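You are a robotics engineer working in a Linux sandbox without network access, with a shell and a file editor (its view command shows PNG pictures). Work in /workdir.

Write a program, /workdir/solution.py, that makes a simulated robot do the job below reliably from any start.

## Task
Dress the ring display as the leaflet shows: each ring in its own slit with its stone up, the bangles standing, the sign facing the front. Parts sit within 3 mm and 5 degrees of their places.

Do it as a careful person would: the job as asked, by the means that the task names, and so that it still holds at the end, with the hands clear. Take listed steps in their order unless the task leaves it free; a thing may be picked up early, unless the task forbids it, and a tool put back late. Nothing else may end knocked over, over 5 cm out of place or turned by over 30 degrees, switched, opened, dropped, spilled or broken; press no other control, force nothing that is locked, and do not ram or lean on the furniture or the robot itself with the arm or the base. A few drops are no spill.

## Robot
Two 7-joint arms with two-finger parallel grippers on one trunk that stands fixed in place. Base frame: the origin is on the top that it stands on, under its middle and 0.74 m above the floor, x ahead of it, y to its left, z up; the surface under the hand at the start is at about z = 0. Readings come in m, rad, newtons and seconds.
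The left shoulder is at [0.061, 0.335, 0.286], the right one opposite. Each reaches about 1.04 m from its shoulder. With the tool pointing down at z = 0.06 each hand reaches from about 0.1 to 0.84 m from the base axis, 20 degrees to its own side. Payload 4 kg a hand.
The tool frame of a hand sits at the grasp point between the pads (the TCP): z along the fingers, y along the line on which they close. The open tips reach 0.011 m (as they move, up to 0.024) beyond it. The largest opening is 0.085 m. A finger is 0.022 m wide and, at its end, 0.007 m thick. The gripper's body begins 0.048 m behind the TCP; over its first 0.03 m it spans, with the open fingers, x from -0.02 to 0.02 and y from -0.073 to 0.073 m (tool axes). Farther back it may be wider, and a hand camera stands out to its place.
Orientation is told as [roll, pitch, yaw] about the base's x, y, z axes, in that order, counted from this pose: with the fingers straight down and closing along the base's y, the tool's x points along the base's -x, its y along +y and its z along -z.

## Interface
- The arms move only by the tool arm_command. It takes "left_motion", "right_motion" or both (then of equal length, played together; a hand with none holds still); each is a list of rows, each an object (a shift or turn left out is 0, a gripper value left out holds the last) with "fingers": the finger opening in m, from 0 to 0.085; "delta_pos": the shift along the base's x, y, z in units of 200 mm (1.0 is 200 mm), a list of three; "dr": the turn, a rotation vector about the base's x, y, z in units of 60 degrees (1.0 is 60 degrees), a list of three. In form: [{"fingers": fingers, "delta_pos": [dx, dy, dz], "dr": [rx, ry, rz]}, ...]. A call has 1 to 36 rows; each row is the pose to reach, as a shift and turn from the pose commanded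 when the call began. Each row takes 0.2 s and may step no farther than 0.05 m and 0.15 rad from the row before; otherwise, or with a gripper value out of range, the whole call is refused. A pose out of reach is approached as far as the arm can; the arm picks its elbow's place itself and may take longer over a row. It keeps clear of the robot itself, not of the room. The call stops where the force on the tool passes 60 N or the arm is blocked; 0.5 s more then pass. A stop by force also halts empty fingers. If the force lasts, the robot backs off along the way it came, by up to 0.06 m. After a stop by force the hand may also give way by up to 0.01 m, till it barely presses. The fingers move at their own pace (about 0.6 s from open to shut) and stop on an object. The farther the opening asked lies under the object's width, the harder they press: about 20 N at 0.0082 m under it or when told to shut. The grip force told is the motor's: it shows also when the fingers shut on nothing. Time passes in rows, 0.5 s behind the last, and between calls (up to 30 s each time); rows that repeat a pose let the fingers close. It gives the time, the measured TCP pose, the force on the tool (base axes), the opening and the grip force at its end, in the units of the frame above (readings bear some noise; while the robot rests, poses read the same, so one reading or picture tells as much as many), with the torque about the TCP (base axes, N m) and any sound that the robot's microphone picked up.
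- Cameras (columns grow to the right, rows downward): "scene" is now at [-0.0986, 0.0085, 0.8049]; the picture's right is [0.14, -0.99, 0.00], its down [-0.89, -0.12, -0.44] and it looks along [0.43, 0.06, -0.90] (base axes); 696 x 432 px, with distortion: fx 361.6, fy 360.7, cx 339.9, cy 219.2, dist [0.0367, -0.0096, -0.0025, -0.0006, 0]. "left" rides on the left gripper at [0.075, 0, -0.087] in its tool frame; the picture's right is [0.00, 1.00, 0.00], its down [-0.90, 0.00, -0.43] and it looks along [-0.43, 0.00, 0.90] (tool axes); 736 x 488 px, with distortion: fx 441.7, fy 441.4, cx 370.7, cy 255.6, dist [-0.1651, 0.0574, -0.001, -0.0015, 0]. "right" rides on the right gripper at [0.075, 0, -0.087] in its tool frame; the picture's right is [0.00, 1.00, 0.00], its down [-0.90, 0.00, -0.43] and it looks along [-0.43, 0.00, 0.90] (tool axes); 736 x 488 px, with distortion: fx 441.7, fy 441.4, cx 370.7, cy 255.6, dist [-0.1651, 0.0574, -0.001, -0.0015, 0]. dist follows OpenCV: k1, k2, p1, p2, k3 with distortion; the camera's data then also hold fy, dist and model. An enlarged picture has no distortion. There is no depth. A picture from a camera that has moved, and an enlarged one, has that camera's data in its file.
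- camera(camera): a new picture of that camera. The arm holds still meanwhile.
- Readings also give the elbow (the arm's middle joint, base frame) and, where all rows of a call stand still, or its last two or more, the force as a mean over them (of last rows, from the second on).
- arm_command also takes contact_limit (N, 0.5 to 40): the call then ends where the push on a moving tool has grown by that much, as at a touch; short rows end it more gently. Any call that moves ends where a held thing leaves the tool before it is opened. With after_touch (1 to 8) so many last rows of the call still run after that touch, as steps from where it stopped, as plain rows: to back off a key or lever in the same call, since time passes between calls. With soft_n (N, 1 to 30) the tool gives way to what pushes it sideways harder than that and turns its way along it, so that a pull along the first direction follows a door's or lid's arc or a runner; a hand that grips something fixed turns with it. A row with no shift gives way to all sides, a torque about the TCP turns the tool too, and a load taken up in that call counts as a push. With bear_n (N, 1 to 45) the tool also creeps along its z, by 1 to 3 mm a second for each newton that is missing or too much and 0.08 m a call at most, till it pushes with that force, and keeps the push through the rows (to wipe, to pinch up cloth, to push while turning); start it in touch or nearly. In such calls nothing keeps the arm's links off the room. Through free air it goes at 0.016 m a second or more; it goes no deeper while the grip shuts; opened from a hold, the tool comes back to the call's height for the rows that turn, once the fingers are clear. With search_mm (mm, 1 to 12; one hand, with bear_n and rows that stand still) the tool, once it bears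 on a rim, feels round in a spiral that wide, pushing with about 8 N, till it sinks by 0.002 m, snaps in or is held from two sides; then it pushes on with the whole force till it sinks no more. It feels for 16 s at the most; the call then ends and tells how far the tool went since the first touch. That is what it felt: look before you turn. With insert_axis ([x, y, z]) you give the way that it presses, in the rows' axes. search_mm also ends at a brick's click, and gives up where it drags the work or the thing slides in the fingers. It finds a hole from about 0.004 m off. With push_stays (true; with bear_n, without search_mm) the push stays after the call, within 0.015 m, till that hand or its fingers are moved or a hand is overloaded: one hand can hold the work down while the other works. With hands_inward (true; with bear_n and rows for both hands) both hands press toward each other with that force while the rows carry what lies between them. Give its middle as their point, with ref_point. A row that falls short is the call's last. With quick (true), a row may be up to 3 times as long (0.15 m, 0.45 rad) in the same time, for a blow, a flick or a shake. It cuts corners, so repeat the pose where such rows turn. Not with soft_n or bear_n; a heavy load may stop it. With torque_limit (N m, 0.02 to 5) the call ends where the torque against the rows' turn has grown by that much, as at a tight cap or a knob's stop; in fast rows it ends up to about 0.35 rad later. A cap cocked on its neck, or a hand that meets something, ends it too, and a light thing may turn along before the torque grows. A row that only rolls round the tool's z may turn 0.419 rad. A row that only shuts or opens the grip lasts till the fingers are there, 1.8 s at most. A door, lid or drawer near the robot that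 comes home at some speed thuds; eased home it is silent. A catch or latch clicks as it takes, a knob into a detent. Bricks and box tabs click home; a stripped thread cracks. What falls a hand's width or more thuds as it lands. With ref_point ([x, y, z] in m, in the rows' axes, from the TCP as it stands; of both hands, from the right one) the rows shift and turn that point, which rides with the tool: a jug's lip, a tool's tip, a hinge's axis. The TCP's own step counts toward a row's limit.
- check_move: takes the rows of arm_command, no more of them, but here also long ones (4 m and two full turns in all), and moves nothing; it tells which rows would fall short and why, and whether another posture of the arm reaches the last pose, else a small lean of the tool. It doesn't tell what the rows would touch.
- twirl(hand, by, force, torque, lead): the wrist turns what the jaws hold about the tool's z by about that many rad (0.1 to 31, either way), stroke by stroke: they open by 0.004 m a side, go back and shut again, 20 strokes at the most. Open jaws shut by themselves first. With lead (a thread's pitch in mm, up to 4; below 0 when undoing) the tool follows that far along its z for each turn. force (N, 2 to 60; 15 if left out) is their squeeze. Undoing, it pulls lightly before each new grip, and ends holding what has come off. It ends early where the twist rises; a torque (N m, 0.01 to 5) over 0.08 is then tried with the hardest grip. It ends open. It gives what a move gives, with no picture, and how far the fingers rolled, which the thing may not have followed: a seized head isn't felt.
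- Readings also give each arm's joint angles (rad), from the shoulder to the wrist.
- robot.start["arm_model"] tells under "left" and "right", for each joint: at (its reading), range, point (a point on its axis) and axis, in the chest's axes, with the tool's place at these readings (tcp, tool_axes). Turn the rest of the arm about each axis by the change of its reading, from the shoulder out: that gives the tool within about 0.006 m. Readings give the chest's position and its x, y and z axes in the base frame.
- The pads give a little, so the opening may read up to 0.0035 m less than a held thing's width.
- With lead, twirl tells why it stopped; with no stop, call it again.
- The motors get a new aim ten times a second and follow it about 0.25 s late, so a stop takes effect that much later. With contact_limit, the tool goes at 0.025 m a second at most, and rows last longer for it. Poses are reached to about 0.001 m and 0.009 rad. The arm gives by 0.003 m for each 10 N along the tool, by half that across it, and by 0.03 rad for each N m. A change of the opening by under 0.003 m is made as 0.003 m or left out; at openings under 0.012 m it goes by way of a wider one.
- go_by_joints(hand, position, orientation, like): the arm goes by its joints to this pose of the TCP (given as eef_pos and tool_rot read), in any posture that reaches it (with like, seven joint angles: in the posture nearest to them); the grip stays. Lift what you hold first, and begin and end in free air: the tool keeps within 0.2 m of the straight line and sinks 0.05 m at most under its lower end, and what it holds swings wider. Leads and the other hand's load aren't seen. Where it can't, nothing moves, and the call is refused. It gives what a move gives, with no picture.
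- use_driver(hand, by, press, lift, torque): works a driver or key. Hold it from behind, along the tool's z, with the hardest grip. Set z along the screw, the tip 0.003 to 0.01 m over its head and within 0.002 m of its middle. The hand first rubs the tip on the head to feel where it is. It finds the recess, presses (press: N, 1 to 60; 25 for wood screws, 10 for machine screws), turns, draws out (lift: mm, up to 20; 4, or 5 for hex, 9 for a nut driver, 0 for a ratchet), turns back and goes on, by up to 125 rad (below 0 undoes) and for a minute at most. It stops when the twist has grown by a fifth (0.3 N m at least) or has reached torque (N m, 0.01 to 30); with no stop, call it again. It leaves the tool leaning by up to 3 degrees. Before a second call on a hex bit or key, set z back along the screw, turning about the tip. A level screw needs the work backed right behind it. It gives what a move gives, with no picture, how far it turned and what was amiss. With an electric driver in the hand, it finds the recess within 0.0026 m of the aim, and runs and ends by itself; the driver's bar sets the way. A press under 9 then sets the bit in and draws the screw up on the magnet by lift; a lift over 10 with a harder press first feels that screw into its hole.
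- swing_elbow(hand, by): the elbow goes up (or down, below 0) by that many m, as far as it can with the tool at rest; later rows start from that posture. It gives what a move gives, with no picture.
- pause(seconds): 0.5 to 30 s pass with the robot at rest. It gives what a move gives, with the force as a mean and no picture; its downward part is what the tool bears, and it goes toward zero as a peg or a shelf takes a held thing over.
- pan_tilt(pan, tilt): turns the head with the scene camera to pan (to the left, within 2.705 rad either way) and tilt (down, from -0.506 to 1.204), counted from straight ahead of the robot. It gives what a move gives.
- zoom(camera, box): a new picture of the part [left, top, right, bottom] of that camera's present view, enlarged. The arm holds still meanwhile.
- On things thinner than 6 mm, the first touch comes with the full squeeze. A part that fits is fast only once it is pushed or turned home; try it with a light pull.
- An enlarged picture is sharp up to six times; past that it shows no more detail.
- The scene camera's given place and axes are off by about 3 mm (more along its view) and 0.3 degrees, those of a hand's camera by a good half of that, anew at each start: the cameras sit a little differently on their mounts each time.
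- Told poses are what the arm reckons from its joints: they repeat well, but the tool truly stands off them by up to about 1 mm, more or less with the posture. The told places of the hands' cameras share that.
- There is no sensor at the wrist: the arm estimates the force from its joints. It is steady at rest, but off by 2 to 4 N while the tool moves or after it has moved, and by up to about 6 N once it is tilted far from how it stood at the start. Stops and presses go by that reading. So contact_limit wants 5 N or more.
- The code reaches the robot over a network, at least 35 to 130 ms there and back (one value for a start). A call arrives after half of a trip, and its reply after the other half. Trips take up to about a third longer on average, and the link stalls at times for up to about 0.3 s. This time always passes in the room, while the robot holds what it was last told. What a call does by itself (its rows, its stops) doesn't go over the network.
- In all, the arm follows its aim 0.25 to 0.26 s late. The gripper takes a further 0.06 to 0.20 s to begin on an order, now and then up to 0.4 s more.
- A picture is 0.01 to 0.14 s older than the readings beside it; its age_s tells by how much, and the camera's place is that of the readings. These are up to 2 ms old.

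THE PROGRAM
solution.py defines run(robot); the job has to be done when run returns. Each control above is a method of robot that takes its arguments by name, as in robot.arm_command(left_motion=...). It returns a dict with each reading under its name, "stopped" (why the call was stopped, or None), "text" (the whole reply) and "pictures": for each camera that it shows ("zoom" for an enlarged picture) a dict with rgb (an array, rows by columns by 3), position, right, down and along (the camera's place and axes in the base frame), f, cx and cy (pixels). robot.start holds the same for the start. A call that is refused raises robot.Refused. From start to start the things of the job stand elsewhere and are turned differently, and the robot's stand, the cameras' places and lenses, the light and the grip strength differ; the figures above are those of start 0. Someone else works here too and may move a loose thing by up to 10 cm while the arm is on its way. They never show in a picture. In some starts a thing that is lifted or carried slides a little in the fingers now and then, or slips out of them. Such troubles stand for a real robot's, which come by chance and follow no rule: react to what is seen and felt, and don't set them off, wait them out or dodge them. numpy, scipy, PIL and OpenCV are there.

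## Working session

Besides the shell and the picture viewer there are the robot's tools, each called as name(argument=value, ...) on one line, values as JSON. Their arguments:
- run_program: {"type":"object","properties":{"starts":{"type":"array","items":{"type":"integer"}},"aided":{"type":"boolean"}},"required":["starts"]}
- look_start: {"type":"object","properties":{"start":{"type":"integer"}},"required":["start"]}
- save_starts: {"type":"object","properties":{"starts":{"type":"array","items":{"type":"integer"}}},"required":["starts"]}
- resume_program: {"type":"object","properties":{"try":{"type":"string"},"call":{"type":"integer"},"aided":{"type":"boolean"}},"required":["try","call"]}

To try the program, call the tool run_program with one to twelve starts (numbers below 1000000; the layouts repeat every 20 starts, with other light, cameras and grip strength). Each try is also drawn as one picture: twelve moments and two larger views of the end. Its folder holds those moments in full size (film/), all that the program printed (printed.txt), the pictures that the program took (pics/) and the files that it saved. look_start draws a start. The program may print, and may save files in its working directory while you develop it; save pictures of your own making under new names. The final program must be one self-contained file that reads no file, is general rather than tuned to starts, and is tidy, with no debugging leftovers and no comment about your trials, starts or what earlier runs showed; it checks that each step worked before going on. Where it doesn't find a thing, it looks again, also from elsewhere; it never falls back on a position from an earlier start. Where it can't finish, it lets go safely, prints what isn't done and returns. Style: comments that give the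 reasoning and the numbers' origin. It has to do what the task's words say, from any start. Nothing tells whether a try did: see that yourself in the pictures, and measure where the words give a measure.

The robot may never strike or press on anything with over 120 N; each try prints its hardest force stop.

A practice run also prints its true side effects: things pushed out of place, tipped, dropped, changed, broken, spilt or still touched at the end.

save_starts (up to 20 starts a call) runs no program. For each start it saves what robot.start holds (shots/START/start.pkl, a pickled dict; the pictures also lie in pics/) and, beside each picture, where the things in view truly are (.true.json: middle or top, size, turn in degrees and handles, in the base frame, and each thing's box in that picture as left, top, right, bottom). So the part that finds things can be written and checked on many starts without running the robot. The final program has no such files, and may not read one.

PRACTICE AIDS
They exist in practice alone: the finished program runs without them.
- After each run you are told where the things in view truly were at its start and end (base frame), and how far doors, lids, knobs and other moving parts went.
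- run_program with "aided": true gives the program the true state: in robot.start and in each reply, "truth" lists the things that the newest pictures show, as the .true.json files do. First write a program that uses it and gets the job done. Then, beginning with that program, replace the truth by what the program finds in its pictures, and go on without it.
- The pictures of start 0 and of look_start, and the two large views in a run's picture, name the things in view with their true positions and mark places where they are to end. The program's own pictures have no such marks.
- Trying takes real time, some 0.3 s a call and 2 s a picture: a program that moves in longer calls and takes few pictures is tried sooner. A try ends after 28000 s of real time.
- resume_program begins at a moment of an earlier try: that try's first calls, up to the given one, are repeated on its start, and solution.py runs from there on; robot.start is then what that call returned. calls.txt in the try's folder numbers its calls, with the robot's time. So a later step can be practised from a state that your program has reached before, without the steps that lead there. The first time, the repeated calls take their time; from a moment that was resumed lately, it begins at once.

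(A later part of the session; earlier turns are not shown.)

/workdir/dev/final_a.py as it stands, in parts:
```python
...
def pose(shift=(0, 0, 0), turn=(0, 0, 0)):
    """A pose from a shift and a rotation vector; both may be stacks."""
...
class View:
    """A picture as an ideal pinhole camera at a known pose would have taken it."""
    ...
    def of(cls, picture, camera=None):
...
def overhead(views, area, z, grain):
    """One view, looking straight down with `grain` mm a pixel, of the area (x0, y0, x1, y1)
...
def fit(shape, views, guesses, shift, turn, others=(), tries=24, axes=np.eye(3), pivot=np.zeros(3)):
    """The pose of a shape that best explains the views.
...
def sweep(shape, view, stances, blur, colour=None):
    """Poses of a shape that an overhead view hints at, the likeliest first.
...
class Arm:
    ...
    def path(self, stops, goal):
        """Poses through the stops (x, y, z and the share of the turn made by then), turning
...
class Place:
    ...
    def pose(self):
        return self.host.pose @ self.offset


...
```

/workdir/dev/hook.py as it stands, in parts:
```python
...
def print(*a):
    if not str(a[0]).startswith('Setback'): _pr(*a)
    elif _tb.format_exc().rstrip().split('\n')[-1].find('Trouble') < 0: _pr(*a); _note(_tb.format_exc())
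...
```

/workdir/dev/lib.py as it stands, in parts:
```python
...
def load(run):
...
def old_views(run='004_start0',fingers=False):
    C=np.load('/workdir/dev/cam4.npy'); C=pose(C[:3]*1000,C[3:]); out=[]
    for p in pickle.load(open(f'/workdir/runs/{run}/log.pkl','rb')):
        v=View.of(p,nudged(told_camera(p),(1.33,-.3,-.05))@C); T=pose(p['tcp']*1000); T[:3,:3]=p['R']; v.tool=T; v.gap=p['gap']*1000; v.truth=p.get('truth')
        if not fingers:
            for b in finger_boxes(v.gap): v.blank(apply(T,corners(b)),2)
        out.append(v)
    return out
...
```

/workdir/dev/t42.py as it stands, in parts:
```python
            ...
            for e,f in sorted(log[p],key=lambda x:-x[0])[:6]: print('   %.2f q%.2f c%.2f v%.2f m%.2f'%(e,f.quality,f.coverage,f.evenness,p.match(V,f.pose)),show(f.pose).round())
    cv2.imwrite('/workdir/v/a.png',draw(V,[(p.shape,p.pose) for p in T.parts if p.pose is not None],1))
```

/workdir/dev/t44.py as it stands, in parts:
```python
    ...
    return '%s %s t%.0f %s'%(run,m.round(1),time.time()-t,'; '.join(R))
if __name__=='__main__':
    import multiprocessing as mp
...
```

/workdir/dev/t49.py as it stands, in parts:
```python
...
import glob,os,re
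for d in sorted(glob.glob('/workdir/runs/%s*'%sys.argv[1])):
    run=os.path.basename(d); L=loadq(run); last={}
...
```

run_program(starts=[104,105,114,115,116,117,118,119,100,101,102,103], aided=false)

```text
start 104: the program ran to its end; ended at 812 s after 611 calls; force stops 0; side effects: none; picture: runs/029_start104/film.png
truly, at the start (base frame, m): empty ring frame middle [0.23, 0.09, 0.019], turned -90.0 degrees; slotted ring pad middle [0.382, 0.096, 0.018], turned -15.0 degrees; empty ring frame middle [0.182, 0.211, 0.019], turned 42.0 degrees; slotted ring pad middle [0.339, 0.245, 0.018], turned 30.0 degrees; white pearl cocktail ring middle [0.219, -0.35, 0.03], turned -90.0 degrees; pink cocktail ring middle [0.154, -0.301, 0.004], turned 165.0 degrees; red cocktail ring middle [0.275, -0.35, 0.029], turned -90.0 degrees; orange cocktail ring middle [0.247, -0.285, 0.029], turned -90.0 degrees; blue cocktail ring middle [0.191, -0.35, 0.029], turned -90.0 degrees; green cocktail ring middle [0.275, -0.285, 0.029], turned -90.0 degrees; purple cocktail ring middle [0.247, -0.35, 0.029], turned -90.0 degrees; black cocktail ring middle [0.219, -0.285, 0.029], turned -90.0 degrees; slotted bangle block middle [0.35, -0.41, 0.022], turned -90.0 degrees; round gold display bangle middle [0.369, -0.305, 0.045], turned -90.0 degrees; round silver display bangle middle [0.331, -0.305, 0.045], turned -90.0 degrees; new season sign middle [0.385, -0.06, 0.047], turned -90.0 degrees
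truly, at the end (base frame, m): empty ring frame middle [0.254, -0.084, 0.03], turned -90.0 degrees; slotted ring pad middle [0.254, -0.084, 0.033], turned -90.0 degrees; empty ring frame middle [0.255, -0.017, 0.03], turned -90.0 degrees; slotted ring pad middle [0.255, -0.017, 0.033], turned -90.0 degrees; white pearl cocktail ring middle [0.287, -0.017, 0.047], turned 90.0 degrees; pink cocktail ring middle [0.266, -0.017, 0.046], turned -90.0 degrees; red cocktail ring middle [0.245, -0.017, 0.046], turned 90.0 degrees; orange cocktail ring middle [0.223, -0.017, 0.046], turned 91.0 degrees; blue cocktail ring middle [0.286, -0.084, 0.046], turned 90.0 degrees; green cocktail ring middle [0.265, -0.084, 0.046], turned 90.0 degrees; purple cocktail ring middle [0.244, -0.085, 0.046], turned 90.0 degrees; black cocktail ring middle [0.222, -0.085, 0.046], turned 90.0 degrees; slotted bangle block middle [0.255, -0.168, 0.033], turned -90.0 degrees; round gold display bangle middle [0.239, -0.167, 0.064], turned -90.0 degrees; round silver display bangle middle [0.271, -0.167, 0.064], turned -90.0 degrees; new season sign middle [0.321, -0.168, 0.064], turned -90.0 degrees
Setback: the frame is not where it was.
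Setback: the left arm stopped short: out of reach.
The display is dressed.

start 105: the program ran to its end; ended at 728 s after 567 calls; force stops 0; side effects: none; picture: runs/029_start105/film.png
truly, at the start (base frame, m): empty ring frame middle [0.23, 0.19, 0.019], turned -90.0 degrees; slotted ring pad middle [0.348, 0.19, 0.018], turned -90.0 degrees; empty ring frame middle [0.416, 0.345, 0.017], turned 79.0 degrees; slotted ring pad middle [0.263, 0.27, 0.018], turned -127.0 degrees; white pearl cocktail ring middle [0.219, -0.25, 0.03], turned -90.0 degrees; pink cocktail ring middle [0.191, -0.185, 0.029], turned -90.0 degrees; red cocktail ring middle [0.275, -0.25, 0.029], turned -90.0 degrees; orange cocktail ring middle [0.247, -0.185, 0.029], turned -90.0 degrees; blue cocktail ring middle [0.19, -0.319, 0.013], turned -131.0 degrees; green cocktail ring middle [0.275, -0.185, 0.029], turned -90.0 degrees; purple cocktail ring middle [0.247, -0.25, 0.029], turned -90.0 degrees; black cocktail ring middle [0.219, -0.185, 0.029], turned -90.0 degrees; slotted bangle block middle [0.369, -0.324, 0.022], turned 159.0 degrees; round gold display bangle middle [0.369, -0.205, 0.045], turned -90.0 degrees; round silver display bangle middle [0.331, -0.205, 0.045], turned -90.0 degrees; new season sign middle [0.385, 0.04, 0.047], turned -90.0 degrees
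truly, at the end (base frame, m): empty ring frame middle [0.254, 0.083, 0.03], turned -90.0 degrees; slotted ring pad middle [0.253, 0.016, 0.033], turned -90.0 degrees; empty ring frame middle [0.253, 0.016, 0.03], turned 90.0 degrees; slotted ring pad middle [0.254, 0.083, 0.033], turned 90.0 degrees; white pearl cocktail ring middle [0.286, 0.083, 0.047], turned 90.0 degrees; pink cocktail ring middle [0.265, 0.083, 0.046], turned 90.0 degrees; red cocktail ring middle [0.244, 0.083, 0.046], turned 89.0 degrees; orange cocktail ring middle [0.223, 0.083, 0.046], turned -91.0 degrees; blue cocktail ring middle [0.284, 0.016, 0.046], turned 90.0 degrees; green cocktail ring middle [0.263, 0.015, 0.046], turned 89.0 degrees; purple cocktail ring middle [0.242, 0.016, 0.046], turned 90.0 degrees; black cocktail ring middle [0.221, 0.016, 0.046], turned -90.0 degrees; slotted bangle block middle [0.254, -0.067, 0.033], turned 90.0 degrees; round gold display bangle middle [0.238, -0.067, 0.064], turned -90.0 degrees; round silver display bangle middle [0.271, -0.067, 0.064], turned -90.0 degrees; new season sign middle [0.319, -0.068, 0.064], turned -90.0 degrees
The display is dressed.

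start 114: the program ran to its end; ended at 876 s after 668 calls; force stops 0; side effects: none; picture: runs/029_start114/film.png
truly, at the start (base frame, m): empty ring frame middle [0.16, 0.179, 0.017], turned 91.0 degrees; slotted ring pad middle [0.359, 0.219, 0.018], turned -68.0 degrees; empty ring frame middle [0.241, 0.263, 0.019], turned -67.0 degrees; slotted ring pad middle [0.422, 0.327, 0.016], turned -80.0 degrees; pink cocktail ring middle [0.191, -0.185, 0.029], turned -90.0 degrees; red cocktail ring middle [0.275, -0.25, 0.029], turned -90.0 degrees; orange cocktail ring middle [0.247, -0.185, 0.029], turned -90.0 degrees; blue cocktail ring middle [0.191, -0.25, 0.029], turned -90.0 degrees; green cocktail ring middle [0.301, -0.2, 0.021], turned -76.0 degrees; black cocktail ring middle [0.219, -0.185, 0.029], turned -90.0 degrees; slotted bangle block middle [0.393, -0.338, 0.022], turned -91.0 degrees; round gold display bangle middle [0.369, -0.205, 0.045], turned -90.0 degrees; round silver display bangle middle [0.331, -0.205, 0.045], turned -90.0 degrees; new season sign middle [0.385, 0.04, 0.047], turned -90.0 degrees; ring display leaflet middle [0.555, -0.033, 0.133], turned -91.0 degrees; display deck middle [0.268, 0.0, 0.023], turned -90.0 degrees
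truly, at the end (base frame, m): empty ring frame middle [0.253, 0.016, 0.03], turned -90.0 degrees; slotted ring pad middle [0.253, 0.083, 0.033], turned -90.0 degrees; empty ring frame middle [0.254, 0.083, 0.03], turned -90.0 degrees; slotted ring pad middle [0.253, 0.016, 0.033], turned -90.0 degrees; red cocktail ring middle [0.243, 0.083, 0.046], turned 91.0 degrees; orange cocktail ring middle [0.221, 0.083, 0.046], turned -89.0 degrees; blue cocktail ring middle [0.284, 0.016, 0.046], turned 90.0 degrees; green cocktail ring middle [0.263, 0.016, 0.046], turned 89.0 degrees; purple cocktail ring middle [0.242, 0.015, 0.046], turned 91.0 degrees; black cocktail ring middle [0.221, 0.016, 0.046], turned -89.0 degrees; slotted bangle block middle [0.255, -0.068, 0.033], turned 90.0 degrees; round gold display bangle middle [0.239, -0.068, 0.064], turned -89.0 degrees; round silver display bangle middle [0.271, -0.068, 0.064], turned -89.0 degrees; new season sign middle [0.32, -0.068, 0.064], turned -90.0 degrees
The display is dressed.

start 115: the program ran to its end; ended at 705 s after 568 calls; force stops 0; side effects: none; picture: runs/029_start115/film.png
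truly, at the start (base frame, m): empty ring frame middle [0.193, 0.168, 0.019], turned 99.0 degrees; slotted ring pad middle [0.427, 0.184, 0.014], turned 167.0 degrees; empty ring frame middle [0.253, 0.366, 0.016], turned -155.0 degrees; slotted ring pad middle [0.402, 0.338, 0.018], turned 160.0 degrees; white pearl cocktail ring middle [0.219, -0.25, 0.03], turned -90.0 degrees; pink cocktail ring middle [0.191, -0.185, 0.029], turned -90.0 degrees; red cocktail ring middle [0.275, -0.25, 0.029], turned -90.0 degrees; orange cocktail ring middle [0.247, -0.185, 0.029], turned -90.0 degrees; blue cocktail ring middle [0.191, -0.25, 0.029], turned -90.0 degrees; green cocktail ring middle [0.275, -0.185, 0.029], turned -90.0 degrees; purple cocktail ring middle [0.247, -0.25, 0.029], turned -90.0 degrees; black cocktail ring middle [0.219, -0.185, 0.029], turned -90.0 degrees; slotted bangle block middle [0.381, -0.303, 0.022], turned 133.0 degrees; round gold display bangle middle [0.369, -0.205, 0.045], turned -90.0 degrees; round silver display bangle middle [0.331, -0.205, 0.045], turned -90.0 degrees; new season sign middle [0.385, 0.04, 0.047], turned -90.0 degrees
truly, at the end (base frame, m): empty ring frame middle [0.254, 0.083, 0.03], turned 90.0 degrees; slotted ring pad middle [0.254, 0.083, 0.033], turned 90.0 degrees; empty ring frame middle [0.254, 0.016, 0.03], turned 90.0 degrees; slotted ring pad middle [0.254, 0.016, 0.033], turned 90.0 degrees; white pearl cocktail ring middle [0.286, 0.083, 0.047], turned 90.0 degrees; pink cocktail ring middle [0.265, 0.083, 0.046], turned 90.0 degrees; red cocktail ring middle [0.244, 0.083, 0.046], turned 90.0 degrees; orange cocktail ring middle [0.222, 0.083, 0.046], turned -90.0 degrees; blue cocktail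 ring middle [0.286, 0.016, 0.046], turned 90.0 degrees; green cocktail ring middle [0.265, 0.016, 0.046], turned 90.0 degrees; purple cocktail ring middle [0.244, 0.016, 0.046], turned 90.0 degrees; black cocktail ring middle [0.223, 0.016, 0.046], turned -90.0 degrees; slotted bangle block middle [0.254, -0.069, 0.033], turned 90.0 degrees; round gold display bangle middle [0.239, -0.068, 0.064], turned -90.0 degrees; round silver display bangle middle [0.27, -0.068, 0.064], turned -90.0 degrees; new season sign middle [0.32, -0.068, 0.064], turned -90.0 degrees
Setback: the frame is not where it was.
The display is dressed.

start 116: the program ran to its end; ended at 723 s after 594 calls; force stops 0; side effects: none; picture: runs/029_start116/film.png
truly, at the start (base frame, m): empty ring frame middle [0.203, 0.186, 0.019], turned 109.0 degrees; slotted ring pad middle [0.349, 0.179, 0.018], turned 95.0 degrees; empty ring frame middle [0.395, 0.342, 0.019], turned 93.0 degrees; slotted ring pad middle [0.282, 0.308, 0.018], turned 8.0 degrees; white pearl cocktail ring middle [0.219, -0.25, 0.03], turned -90.0 degrees; pink cocktail ring middle [0.191, -0.185, 0.029], turned -90.0 degrees; red cocktail ring middle [0.275, -0.25, 0.029], turned -90.0 degrees; orange cocktail ring middle [0.247, -0.185, 0.029], turned -90.0 degrees; blue cocktail ring middle [0.191, -0.25, 0.029], turned -90.0 degrees; green cocktail ring middle [0.275, -0.185, 0.029], turned -90.0 degrees; purple cocktail ring middle [0.247, -0.25, 0.029], turned -90.0 degrees; black cocktail ring middle [0.219, -0.185, 0.029], turned -90.0 degrees; slotted bangle block middle [0.389, -0.326, 0.022], turned -93.0 degrees; round gold display bangle middle [0.369, -0.205, 0.045],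 turned -90.0 degrees; round silver display bangle middle [0.331, -0.205, 0.045], turned -90.0 degrees; new season sign middle [0.385, 0.04, 0.047], turned -90.0 degrees
truly, at the end (base frame, m): empty ring frame middle [0.255, 0.083, 0.03], turned 90.0 degrees; slotted ring pad middle [0.255, 0.083, 0.033], turned 90.0 degrees; empty ring frame middle [0.254, 0.016, 0.03], turned 90.0 degrees; slotted ring pad middle [0.255, 0.016, 0.033], turned -90.0 degrees; white pearl cocktail ring middle [0.287, 0.083, 0.047], turned 90.0 degrees; pink cocktail ring middle [0.266, 0.083, 0.046], turned -90.0 degrees; red cocktail ring middle [0.245, 0.083, 0.046], turned 90.0 degrees; orange cocktail ring middle [0.224, 0.083, 0.046], turned -90.0 degrees; blue cocktail ring middle [0.286, 0.017, 0.046], turned 89.0 degrees; green cocktail ring middle [0.265, 0.017, 0.046], turned 90.0 degrees; purple cocktail ring middle [0.244, 0.017, 0.046], turned 91.0 degrees; black cocktail ring middle [0.223, 0.017, 0.046], turned -90.0 degrees; slotted bangle block middle [0.253, -0.068, 0.033], turned -90.0 degrees; round gold display bangle middle [0.238, -0.067, 0.064], turned -90.0 degrees; round silver display bangle middle [0.269, -0.068, 0.064], turned -90.0 degrees; new season sign middle [0.319, -0.067, 0.064], turned -90.0 degrees
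Setback: the pink ring has slid in the fingers.
Setback: the green ring has slid in the fingers.
Setback: the silver bangle did not go in.
The display is dressed.

start 117: the program ran to its end; ended at 826 s after 665 calls; force stops 0; side effects: none; picture: runs/029_start117/film.png
truly, at the start (base frame, m): empty ring frame middle [0.181, 0.19, 0.019], turned 179.0 degrees; slotted ring pad middle [0.39, 0.197, 0.018], turned 64.0 degrees; empty ring frame middle [0.277, 0.372, 0.016], turned -177.0 degrees; slotted ring pad middle [0.402, 0.315, 0.018], turned -179.0 degrees; pink cocktail ring middle [0.191, -0.185, 0.029], turned -90.0 degrees; red cocktail ring middle [0.275, -0.25, 0.029], turned -90.0 degrees; orange cocktail ring middle [0.247, -0.185, 0.029], turned -90.0 degrees; blue cocktail ring middle [0.191, -0.25, 0.029], turned -90.0 degrees; green cocktail ring middle [0.275, -0.185, 0.029], turned -90.0 degrees; purple cocktail ring middle [0.247, -0.25, 0.029], turned -90.0 degrees; black cocktail ring middle [0.219, -0.185, 0.029], turned -90.0 degrees; slotted bangle block middle [0.371, -0.329, 0.022], turned -8.0 degrees; round gold display bangle middle [0.369, -0.205, 0.045], turned -90.0 degrees; round silver display bangle middle [0.331, -0.205, 0.045], turned -90.0 degrees; new season sign middle [0.385, 0.04, 0.047], turned -90.0 degrees; cloth basket middle [0.423, -0.5, 0.04], turned -90.0 degrees
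truly, at the end (base frame, m): empty ring frame middle [0.254, 0.017, 0.03], turned 90.0 degrees; slotted ring pad middle [0.253, 0.084, 0.033], turned 90.0 degrees; empty ring frame middle [0.253, 0.084, 0.03], turned 90.0 degrees; slotted ring pad middle [0.254, 0.017, 0.033], turned 90.0 degrees; pink cocktail ring middle [0.264, 0.084, 0.046], turned 89.0 degrees; red cocktail ring middle [0.243, 0.084, 0.046], turned 90.0 degrees; orange cocktail ring middle [0.221, 0.084, 0.046], turned -91.0 degrees; blue cocktail ring middle [0.286, 0.017, 0.046], turned 89.0 degrees; green cocktail ring middle [0.265, 0.017, 0.046], turned 90.0 degrees; purple cocktail ring middle [0.244, 0.017, 0.046], turned 90.0 degrees; black cocktail ring middle [0.222, 0.017, 0.046], turned -90.0 degrees; slotted bangle block middle [0.254, -0.068, 0.033], turned -89.0 degrees; round gold display bangle middle [0.238, -0.068, 0.064], turned -89.0 degrees; round silver display bangle middle [0.27, -0.068, 0.064], turned -89.0 degrees; new season sign middle [0.32, -0.067, 0.064], turned -90.0 degrees
Setback: the block slipped out of the fingers.
The display is dressed.

start 118: the program ran to its end; ended at 666 s after 540 calls; force stops 0; side effects: none; picture: runs/029_start118/film.png
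truly, at the start (base frame, m): empty ring frame middle [0.23, 0.19, 0.019], turned -90.0 degrees; slotted ring pad middle [0.422, -0.079, 0.015], turned -174.0 degrees; empty ring frame middle [0.208, 0.301, 0.019], turned -170.0 degrees; slotted ring pad middle [0.323, 0.318, 0.018], turned 125.0 degrees; white pearl cocktail ring middle [0.219, -0.25, 0.03], turned -90.0 degrees; pink cocktail ring middle [0.191, -0.185, 0.029], turned -90.0 degrees; red cocktail ring middle [0.275, -0.25, 0.029], turned -90.0 degrees; orange cocktail ring middle [0.247, -0.185, 0.029], turned -90.0 degrees; blue cocktail ring middle [0.191, -0.25, 0.029], turned -90.0 degrees; green cocktail ring middle [0.275, -0.185, 0.029], turned -90.0 degrees; purple cocktail ring middle [0.247, -0.25, 0.029], turned -90.0 degrees; black cocktail ring middle [0.219, -0.185, 0.029], turned -90.0 degrees; slotted bangle block middle [0.386, -0.311, 0.022], turned 159.0 degrees; round gold display bangle middle [0.369, -0.205, 0.045], turned -90.0 degrees; round silver display bangle middle [0.331, -0.205, 0.045], turned -90.0 degrees; new season sign middle [0.385, 0.04, 0.047], turned -90.0 degrees
truly, at the end (base frame, m): empty ring frame middle [0.254, 0.083, 0.03], turned -90.0 degrees; slotted ring pad middle [0.254, 0.016, 0.033], turned 90.0 degrees; empty ring frame middle [0.254, 0.016, 0.03], turned 90.0 degrees; slotted ring pad middle [0.253, 0.083, 0.033], turned 90.0 degrees; white pearl cocktail ring middle [0.285, 0.084, 0.047], turned 90.0 degrees; pink cocktail ring middle [0.264, 0.084, 0.046], turned 92.0 degrees; red cocktail ring middle [0.243, 0.083, 0.046], turned 91.0 degrees; orange cocktail ring middle [0.222, 0.084, 0.046], turned -90.0 degrees; blue cocktail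 ring middle [0.286, 0.016, 0.046], turned 90.0 degrees; green cocktail ring middle [0.265, 0.016, 0.046], turned 90.0 degrees; purple cocktail ring middle [0.244, 0.016, 0.046], turned 90.0 degrees; black cocktail ring middle [0.223, 0.016, 0.046], turned -89.0 degrees; slotted bangle block middle [0.255, -0.068, 0.033], turned 90.0 degrees; round gold display bangle middle [0.239, -0.068, 0.064], turned -90.0 degrees; round silver display bangle middle [0.271, -0.068, 0.064], turned -90.0 degrees; new season sign middle [0.32, -0.067, 0.064], turned -90.0 degrees
The display is dressed.

start 119: the program ran to its end; ended at 652 s after 546 calls; force stops 0; side effects: none; picture: runs/029_start119/film.png
truly, at the start (base frame, m): empty ring frame middle [0.23, 0.19, 0.019], turned -90.0 degrees; slotted ring pad middle [0.348, 0.19, 0.018], turned -90.0 degrees; empty ring frame middle [0.197, 0.317, 0.019], turned 32.0 degrees; slotted ring pad middle [0.448, 0.274, 0.014], turned 133.0 degrees; pink cocktail ring middle [0.191, -0.185, 0.029], turned -90.0 degrees; blue cocktail ring middle [0.191, -0.25, 0.029], turned -90.0 degrees; green cocktail ring middle [0.275, -0.185, 0.029], turned -90.0 degrees; purple cocktail ring middle [0.247, -0.25, 0.029], turned -90.0 degrees; black cocktail ring middle [0.219, -0.185, 0.029], turned -90.0 degrees; slotted bangle block middle [0.368, -0.295, 0.022], turned -87.0 degrees; round gold display bangle middle [0.369, -0.205, 0.045], turned -90.0 degrees; round silver display bangle middle [0.331, -0.205, 0.045], turned -90.0 degrees; new season sign middle [0.385, 0.04, 0.048], turned -90.0 degrees; ring display leaflet middle [0.566, -0.008, 0.133], turned -96.0 degrees; display deck middle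 [0.268, 0.0, 0.023], turned -90.0 degrees; ring display board middle [0.288, 0.0, 0.014], turned -90.0 degrees
truly, at the end (base frame, m): empty ring frame middle [0.254, 0.084, 0.03], turned -90.0 degrees; slotted ring pad middle [0.255, 0.016, 0.033], turned -90.0 degrees; empty ring frame middle [0.254, 0.016, 0.03], turned -90.0 degrees; slotted ring pad middle [0.255, 0.083, 0.033], turned 90.0 degrees; orange cocktail ring middle [0.223, 0.084, 0.046], turned -90.0 degrees; blue cocktail ring middle [0.287, 0.016, 0.046], turned 90.0 degrees; green cocktail ring middle [0.265, 0.016, 0.046], turned 90.0 degrees; purple cocktail ring middle [0.244, 0.016, 0.046], turned 90.0 degrees; black cocktail ring middle [0.223, 0.016, 0.046], turned -90.0 degrees; slotted bangle block middle [0.254, -0.068, 0.033], turned -90.0 degrees; round gold display bangle middle [0.238, -0.068, 0.064], turned -90.0 degrees; round silver display bangle middle [0.271, -0.068, 0.064], turned -90.0 degrees; new season sign middle [0.321, -0.067, 0.064], turned -90.0 degrees
Setback: the frame is not where it was.
The display is dressed.

start 100: the program ran to its end; ended at 692 s after 540 calls; force stops 0; side effects: none; picture: runs/029_start100/film.png
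truly, at the start (base frame, m): empty ring frame middle [0.266, 0.194, 0.019], turned -92.0 degrees; slotted ring pad middle [0.413, 0.147, 0.017], turned -36.0 degrees; empty ring frame middle [0.19, 0.286, 0.019], turned -49.0 degrees; slotted ring pad middle [0.378, 0.318, 0.018], turned -4.0 degrees; pink cocktail ring middle [0.191, -0.185, 0.029], turned -90.0 degrees; red cocktail ring middle [0.275, -0.25, 0.029], turned -90.0 degrees; orange cocktail ring middle [0.247, -0.185, 0.029], turned -90.0 degrees; blue cocktail ring middle [0.191, -0.25, 0.029], turned -90.0 degrees; green cocktail ring middle [0.275, -0.185, 0.029], turned -90.0 degrees; black cocktail ring middle [0.219, -0.185, 0.029], turned -90.0 degrees; slotted bangle block middle [0.39, -0.321, 0.022], turned -134.0 degrees; round gold display bangle middle [0.369, -0.205, 0.045], turned -90.0 degrees; round silver display bangle middle [0.331, -0.205, 0.045], turned -90.0 degrees; new season sign middle [0.385, 0.04, 0.047], turned -90.0 degrees; ring display leaflet middle [0.57, 0.033, 0.133], turned -89.0 degrees; cloth basket middle [0.423, -0.5, 0.04], turned -90.0 degrees
truly, at the end (base frame, m): empty ring frame middle [0.255, 0.083, 0.03], turned -90.0 degrees; slotted ring pad middle [0.255, 0.083, 0.033], turned -90.0 degrees; empty ring frame middle [0.254, 0.016, 0.03], turned -90.0 degrees; slotted ring pad middle [0.254, 0.016, 0.033], turned -89.0 degrees; pink cocktail ring middle [0.265, 0.082, 0.046], turned -90.0 degrees; red cocktail ring middle [0.244, 0.082, 0.046], turned -90.0 degrees; orange cocktail ring middle [0.223, 0.083, 0.046], turned -90.0 degrees; blue cocktail ring middle [0.286, 0.016, 0.046], turned 90.0 degrees; green cocktail ring middle [0.265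, 0.015, 0.046], turned 91.0 degrees; purple cocktail ring middle [0.243, 0.015, 0.046], turned 90.0 degrees; black cocktail ring middle [0.222, 0.016, 0.046], turned -89.0 degrees; slotted bangle block middle [0.255, -0.068, 0.033], turned -90.0 degrees; round gold display bangle middle [0.239, -0.068, 0.064], turned -90.0 degrees; round silver display bangle middle [0.271, -0.068, 0.064], turned -90.0 degrees; new season sign middle [0.321, -0.068, 0.064], turned -90.0 degrees
Setback: the red ring has slid in the fingers.
The display is dressed.

start 101: the program ran to its end; ended at 754 s after 595 calls; force stops 0; side effects: none; picture: runs/029_start101/film.png
truly, at the start (base frame, m): empty ring frame middle [0.23, 0.09, 0.019], turned -90.0 degrees; slotted ring pad middle [0.394, 0.085, 0.018], turned 57.0 degrees; empty ring frame middle [0.157, 0.161, 0.017], turned 89.0 degrees; slotted ring pad middle [0.44, 0.189, 0.014], turned 75.0 degrees; white pearl cocktail ring middle [0.219, -0.35, 0.03], turned -90.0 degrees; pink cocktail ring middle [0.191, -0.285, 0.029], turned -90.0 degrees; red cocktail ring middle [0.275, -0.35, 0.029], turned -90.0 degrees; orange cocktail ring middle [0.247, -0.285, 0.029], turned -90.0 degrees; blue cocktail ring middle [0.191, -0.35, 0.029], turned -90.0 degrees; green cocktail ring middle [0.275, -0.285, 0.029], turned -90.0 degrees; purple cocktail ring middle [0.247, -0.35, 0.029], turned -90.0 degrees; black cocktail ring middle [0.219, -0.285, 0.029], turned -90.0 degrees; slotted bangle block middle [0.324, -0.42, 0.022], turned 30.0 degrees; round gold display bangle middle [0.369, -0.305, 0.045], turned -90.0 degrees; round silver display bangle middle [0.331, -0.305, 0.045], turned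 -90.0 degrees; new season sign middle [0.385, -0.06, 0.047], turned -90.0 degrees
truly, at the end (base frame, m): empty ring frame middle [0.253, -0.084, 0.03], turned -90.0 degrees; slotted ring pad middle [0.253, -0.017, 0.033], turned 90.0 degrees; empty ring frame middle [0.253, -0.017, 0.03], turned -90.0 degrees; slotted ring pad middle [0.253, -0.085, 0.033], turned 90.0 degrees; white pearl cocktail ring middle [0.284, -0.016, 0.047], turned 90.0 degrees; pink cocktail ring middle [0.264, -0.016, 0.046], turned 91.0 degrees; red cocktail ring middle [0.242, -0.016, 0.046], turned 90.0 degrees; orange cocktail ring middle [0.221, -0.016, 0.046], turned -90.0 degrees; blue cocktail ring middle [0.285, -0.084, 0.046], turned 90.0 degrees; green cocktail ring middle [0.263, -0.084, 0.046], turned 90.0 degrees; purple cocktail ring middle [0.242, -0.084, 0.046], turned 90.0 degrees; black cocktail ring middle [0.221, -0.085, 0.046], turned -89.0 degrees; slotted bangle block middle [0.255, -0.168, 0.033], turned 90.0 degrees; round gold display bangle middle [0.239, -0.167, 0.064], turned -90.0 degrees; round silver display bangle middle [0.271, -0.167, 0.064], turned -90.0 degrees; new season sign middle [0.321, -0.168, 0.064], turned -90.0 degrees
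The display is dressed.

start 102: the program ran to its end; ended at 667 s after 530 calls; force stops 0; side effects: none; picture: runs/029_start102/film.png
truly, at the start (base frame, m): empty ring frame middle [0.171, 0.25, 0.019], turned -66.0 degrees; slotted ring pad middle [0.397, 0.235, 0.018], turned 26.0 degrees; empty ring frame middle [0.23, 0.325, 0.019], turned -90.0 degrees; slotted ring pad middle [0.308, 0.406, 0.017], turned -76.0 degrees; pink cocktail ring middle [0.191, -0.135, 0.029], turned -90.0 degrees; red cocktail ring middle [0.275, -0.2, 0.029], turned -90.0 degrees; orange cocktail ring middle [0.247, -0.135, 0.029], turned -90.0 degrees; blue cocktail ring middle [0.191, -0.2, 0.029], turned -90.0 degrees; green cocktail ring middle [0.275, -0.135, 0.029], turned -90.0 degrees; purple cocktail ring middle [0.247, -0.2, 0.029], turned -90.0 degrees; black cocktail ring middle [0.219, -0.135, 0.029], turned -90.0 degrees; slotted bangle block middle [0.42, -0.264, 0.02], turned 101.0 degrees; round gold display bangle middle [0.369, -0.155, 0.045], turned -90.0 degrees; round silver display bangle middle [0.331, -0.155, 0.045], turned -90.0 degrees; new season sign middle [0.385, 0.09, 0.047], turned -90.0 degrees; ring display leaflet middle [0.575, 0.101, 0.133], turned -89.0 degrees
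truly, at the end (base frame, m): empty ring frame middle [0.254, 0.133, 0.03], turned -90.0 degrees; slotted ring pad middle [0.255, 0.132, 0.033], turned -90.0 degrees; empty ring frame middle [0.254, 0.065, 0.03], turned -90.0 degrees; slotted ring pad middle [0.254, 0.065, 0.033], turned -90.0 degrees; pink cocktail ring middle [0.265, 0.132, 0.046], turned 90.0 degrees; orange cocktail ring middle [0.223, 0.132, 0.046], turned 90.0 degrees; blue cocktail ring middle [0.286, 0.065, 0.046], turned 90.0 degrees; green cocktail ring middle [0.264, 0.066, 0.046], turned 91.0 degrees; purple cocktail ring middle [0.243, 0.066, 0.046], turned 90.0 degrees; black cocktail ring middle [0.222, 0.065, 0.046], turned -90.0 degrees; slotted bangle block middle [0.254, -0.019, 0.033], turned 90.0 degrees; round gold display bangle middle [0.238, -0.018, 0.064], turned -90.0 degrees; round silver display bangle middle [0.271, -0.019, 0.064], turned -90.0 degrees; new season sign middle [0.32, -0.019, 0.064], turned -90.0 degrees
The display is dressed.

start 103: the program ran to its end; ended at 703 s after 575 calls; force stops 0; side effects: none; picture: runs/029_start103/film.png
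truly, at the start (base frame, m): empty ring frame middle [0.23, 0.19, 0.019], turned -90.0 degrees; slotted ring pad middle [0.348, 0.19, 0.018], turned -90.0 degrees; empty ring frame middle [0.186, 0.284, 0.019], turned 169.0 degrees; slotted ring pad middle [0.302, 0.294, 0.018], turned 28.0 degrees; white pearl cocktail ring middle [0.219, -0.25, 0.03], turned -90.0 degrees; pink cocktail ring middle [0.191, -0.185, 0.029], turned -90.0 degrees; red cocktail ring middle [0.275, -0.25, 0.029], turned -90.0 degrees; orange cocktail ring middle [0.247, -0.185, 0.029], turned -90.0 degrees; blue cocktail ring middle [0.191, -0.25, 0.029], turned -90.0 degrees; purple cocktail ring middle [0.247, -0.25, 0.029], turned -90.0 degrees; black cocktail ring middle [0.219, -0.185, 0.029], turned -90.0 degrees; slotted bangle block middle [0.414, -0.294, 0.021], turned 160.0 degrees; round gold display bangle middle [0.369, -0.205, 0.045], turned -90.0 degrees; round silver display bangle middle [0.331, -0.205, 0.045], turned -90.0 degrees; new season sign middle [0.385, 0.04, 0.048], turned -90.0 degrees; ring display leaflet middle [0.561, -0.003, 0.133], turned -86.0 degrees
truly, at the end (base frame, m): empty ring frame middle [0.254, 0.083, 0.03], turned -90.0 degrees; slotted ring pad middle [0.254, 0.016, 0.033], turned -90.0 degrees; empty ring frame middle [0.254, 0.016, 0.03], turned 90.0 degrees; slotted ring pad middle [0.253, 0.083, 0.033], turned -90.0 degrees; white pearl cocktail ring middle [0.285, 0.084, 0.047], turned 90.0 degrees; pink cocktail ring middle [0.264, 0.083, 0.046], turned 91.0 degrees; red cocktail ring middle [0.242, 0.083, 0.046], turned 90.0 degrees; orange cocktail ring middle [0.221, 0.084, 0.046], turned -90.0 degrees; blue cocktail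 ring middle [0.286, 0.016, 0.046], turned 90.0 degrees; green cocktail ring middle [0.265, 0.016, 0.046], turned 90.0 degrees; purple cocktail ring middle [0.243, 0.016, 0.046], turned 90.0 degrees; black cocktail ring middle [0.222, 0.016, 0.046], turned -90.0 degrees; slotted bangle block middle [0.255, -0.068, 0.033], turned 90.0 degrees; round gold display bangle middle [0.239, -0.068, 0.064], turned -90.0 degrees; round silver display bangle middle [0.271, -0.068, 0.064], turned -90.0 degrees; new season sign middle [0.321, -0.068, 0.064], turned -90.0 degrees
The display is dressed.
```

```bash
cd /workdir; ls runs/029_start114; ls runs/029_start114/film; ls runs/029_start114/pics | wc -l; ls runs/029_start114/pics | tail -30; tail -25 runs/029_start114/calls.txt | cut -c1-160; python -c "
from PIL import Image
import glob
for f in sorted(glob.glob('runs/029_start114/film/*'))+['runs/029_start114/film.png']:
    try: print(f,Image.open(f).size)
    except Exception as e: print(f,e)
"
```

```text
calls.txt
film
film.png
pics
printed.txt
solution.py
00_0s.png
01_48s.png
02_86s.png
03_126s.png
04_176s.png
05_243s.png
06_303s.png
07_420s.png
08_580s.png
09_715s.png
10_831s.png
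11_876s.png
284
693_zoom.json
693_zoom.png
694_zoom.json
694_zoom.png
695_zoom.json
695_zoom.png
696_zoom.json
696_zoom.png
702_left.json
702_left.png
706_left.json
706_left.png
711_scene.json
711_scene.png
712_zoom.json
712_zoom.png
713_zoom.json
713_zoom.png
714_zoom.json
714_zoom.png
715_zoom.json
715_zoom.png
716_zoom.json
716_zoom.png
717_zoom.json
717_zoom.png
718_zoom.json
718_zoom.png
719_zoom.json
719_zoom.png
644 851.2 s zoom
645 851.3 s zoom
646 857.6 s go_by_joints
647 857.8 s check_move
648 861.3 s arm_command
649 862.3 s arm_command
650 863.4 s pause
651 863.5 s camera
652 864.3 s check_move
653 865.1 s arm_command
654 866.2 s pause
655 866.3 s camera
656 867.0 s check_move
657 870.4 s arm_command
658 873.5 s go_by_joints
659 874.6 s pan_tilt
660 874.7 s camera
661 874.8 s zoom
662 874.9 s zoom
663 875.0 s zoom
664 875.1 s zoom
665 875.2 s zoom
666 875.3 s zoom
667 875.5 s zoom
668 875.6 s zoom
runs/029_start114/film/00_0s.png (640, 400)
runs/029_start114/film/01_48s.png (640, 400)
runs/029_start114/film/02_86s.png (640, 400)
runs/029_start114/film/03_126s.png (640, 400)
runs/029_start114/film/04_176s.png (640, 400)
runs/029_start114/film/05_243s.png (640, 400)
runs/029_start114/film/06_303s.png (640, 400)
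runs/029_start114/film/07_420s.png (640, 400)
runs/029_start114/film/08_580s.png (640, 400)
runs/029_start114/film/09_715s.png (640, 400)
runs/029_start114/film/10_831s.png (640, 400)
runs/029_start114/film/11_876s.png (640, 400)
runs/029_start114/film.png (1280, 1000)
```

View /workdir/runs/029_start114/film.png

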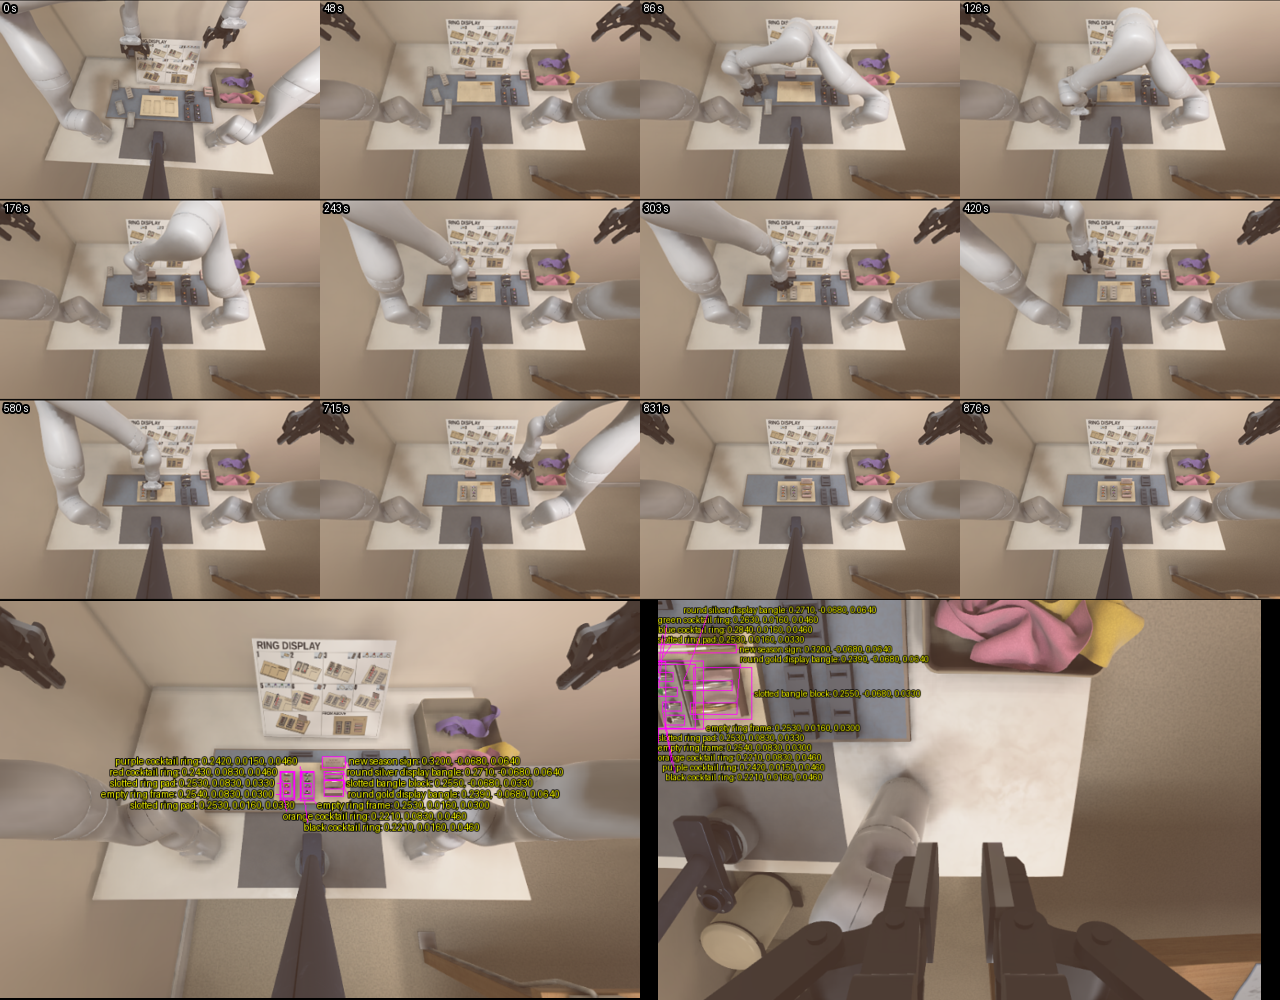

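```bash
cd /workdir; cat runs/029_start114/pics/719_zoom.json; echo; cat > dev/t51.py <<'E'
# montage of the deck in the last survey of each try
import sys,glob,json,os,numpy as np,cv2
sys.path.insert(0,'/workdir/dev')
import importlib.util
sp=importlib.util.spec_from_file_location('S','/workdir/dev/final_a.py'); S=importlib.util.module_from_spec(sp); sys.modules['S']=S; sp.loader.exec_module(S)
from PIL import Image
def pic(f):
    j=json.load(open(f[:-4]+'.json')); j['rgb']=np.array(Image.open(f).convert('RGB')); return j
def last_views(d):
    fs=sorted(glob.glob(d+'/pics/*_zoom.png'),key=lambda f:int(os.path.basename(f).split('_')[0]))[-8:]
    return [S.View.of(pic(f)) for f in fs]
if __name__=='__main__':
    ims=[]
    for d in sorted(glob.glob('/workdir/runs/%s*'%sys.argv[1])):
        tiles=last_views(d)
        v=S.overhead(tiles,S.WORK_AREA,20,0.7)
        g=S.sweep(S.DECK,v,S.pose(S.DECK_TOP*S.Z,np.arange(-10,11,5)[:,None]*S.DEG*S.Z),8)[:3]
        f=S.fit(S.STAND,[v],g,5,S.DEG)
        x,y=f.pose[:2,3]
        o=S.overhead(tiles,(x-75,y-120,x+100,y+120),35,0.5).rgb.copy()
        o=np.clip(o*1.0/np.percentile(o,99,axis=(0,1))*255,0,255).astype(np.uint8)[:348,:478]
        cv2.putText(o,os.path.basename(d),(4,14),0,0.5,(255,255,0),1); ims.append(o)
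    while len(ims)%3: ims.append(0*ims[0])
    Image.fromarray(np.vstack([np.hstack(ims[i:i+3]) for i in range(0,len(ims),3)])).save('/workdir/v/a.png')
E
cd dev; python t51.py 029
```

```text
{"position": [-0.1042, 0.0001, 0.7999], "right": [0.0017, -1.0, 0.0], "down": [-0.9327, -0.0016, -0.3607], "along": [0.3607, 0.0006, -0.9327], "f": 1663.2, "cx": 1131.1, "cy": 597.9, "age_s": 0.121}
```

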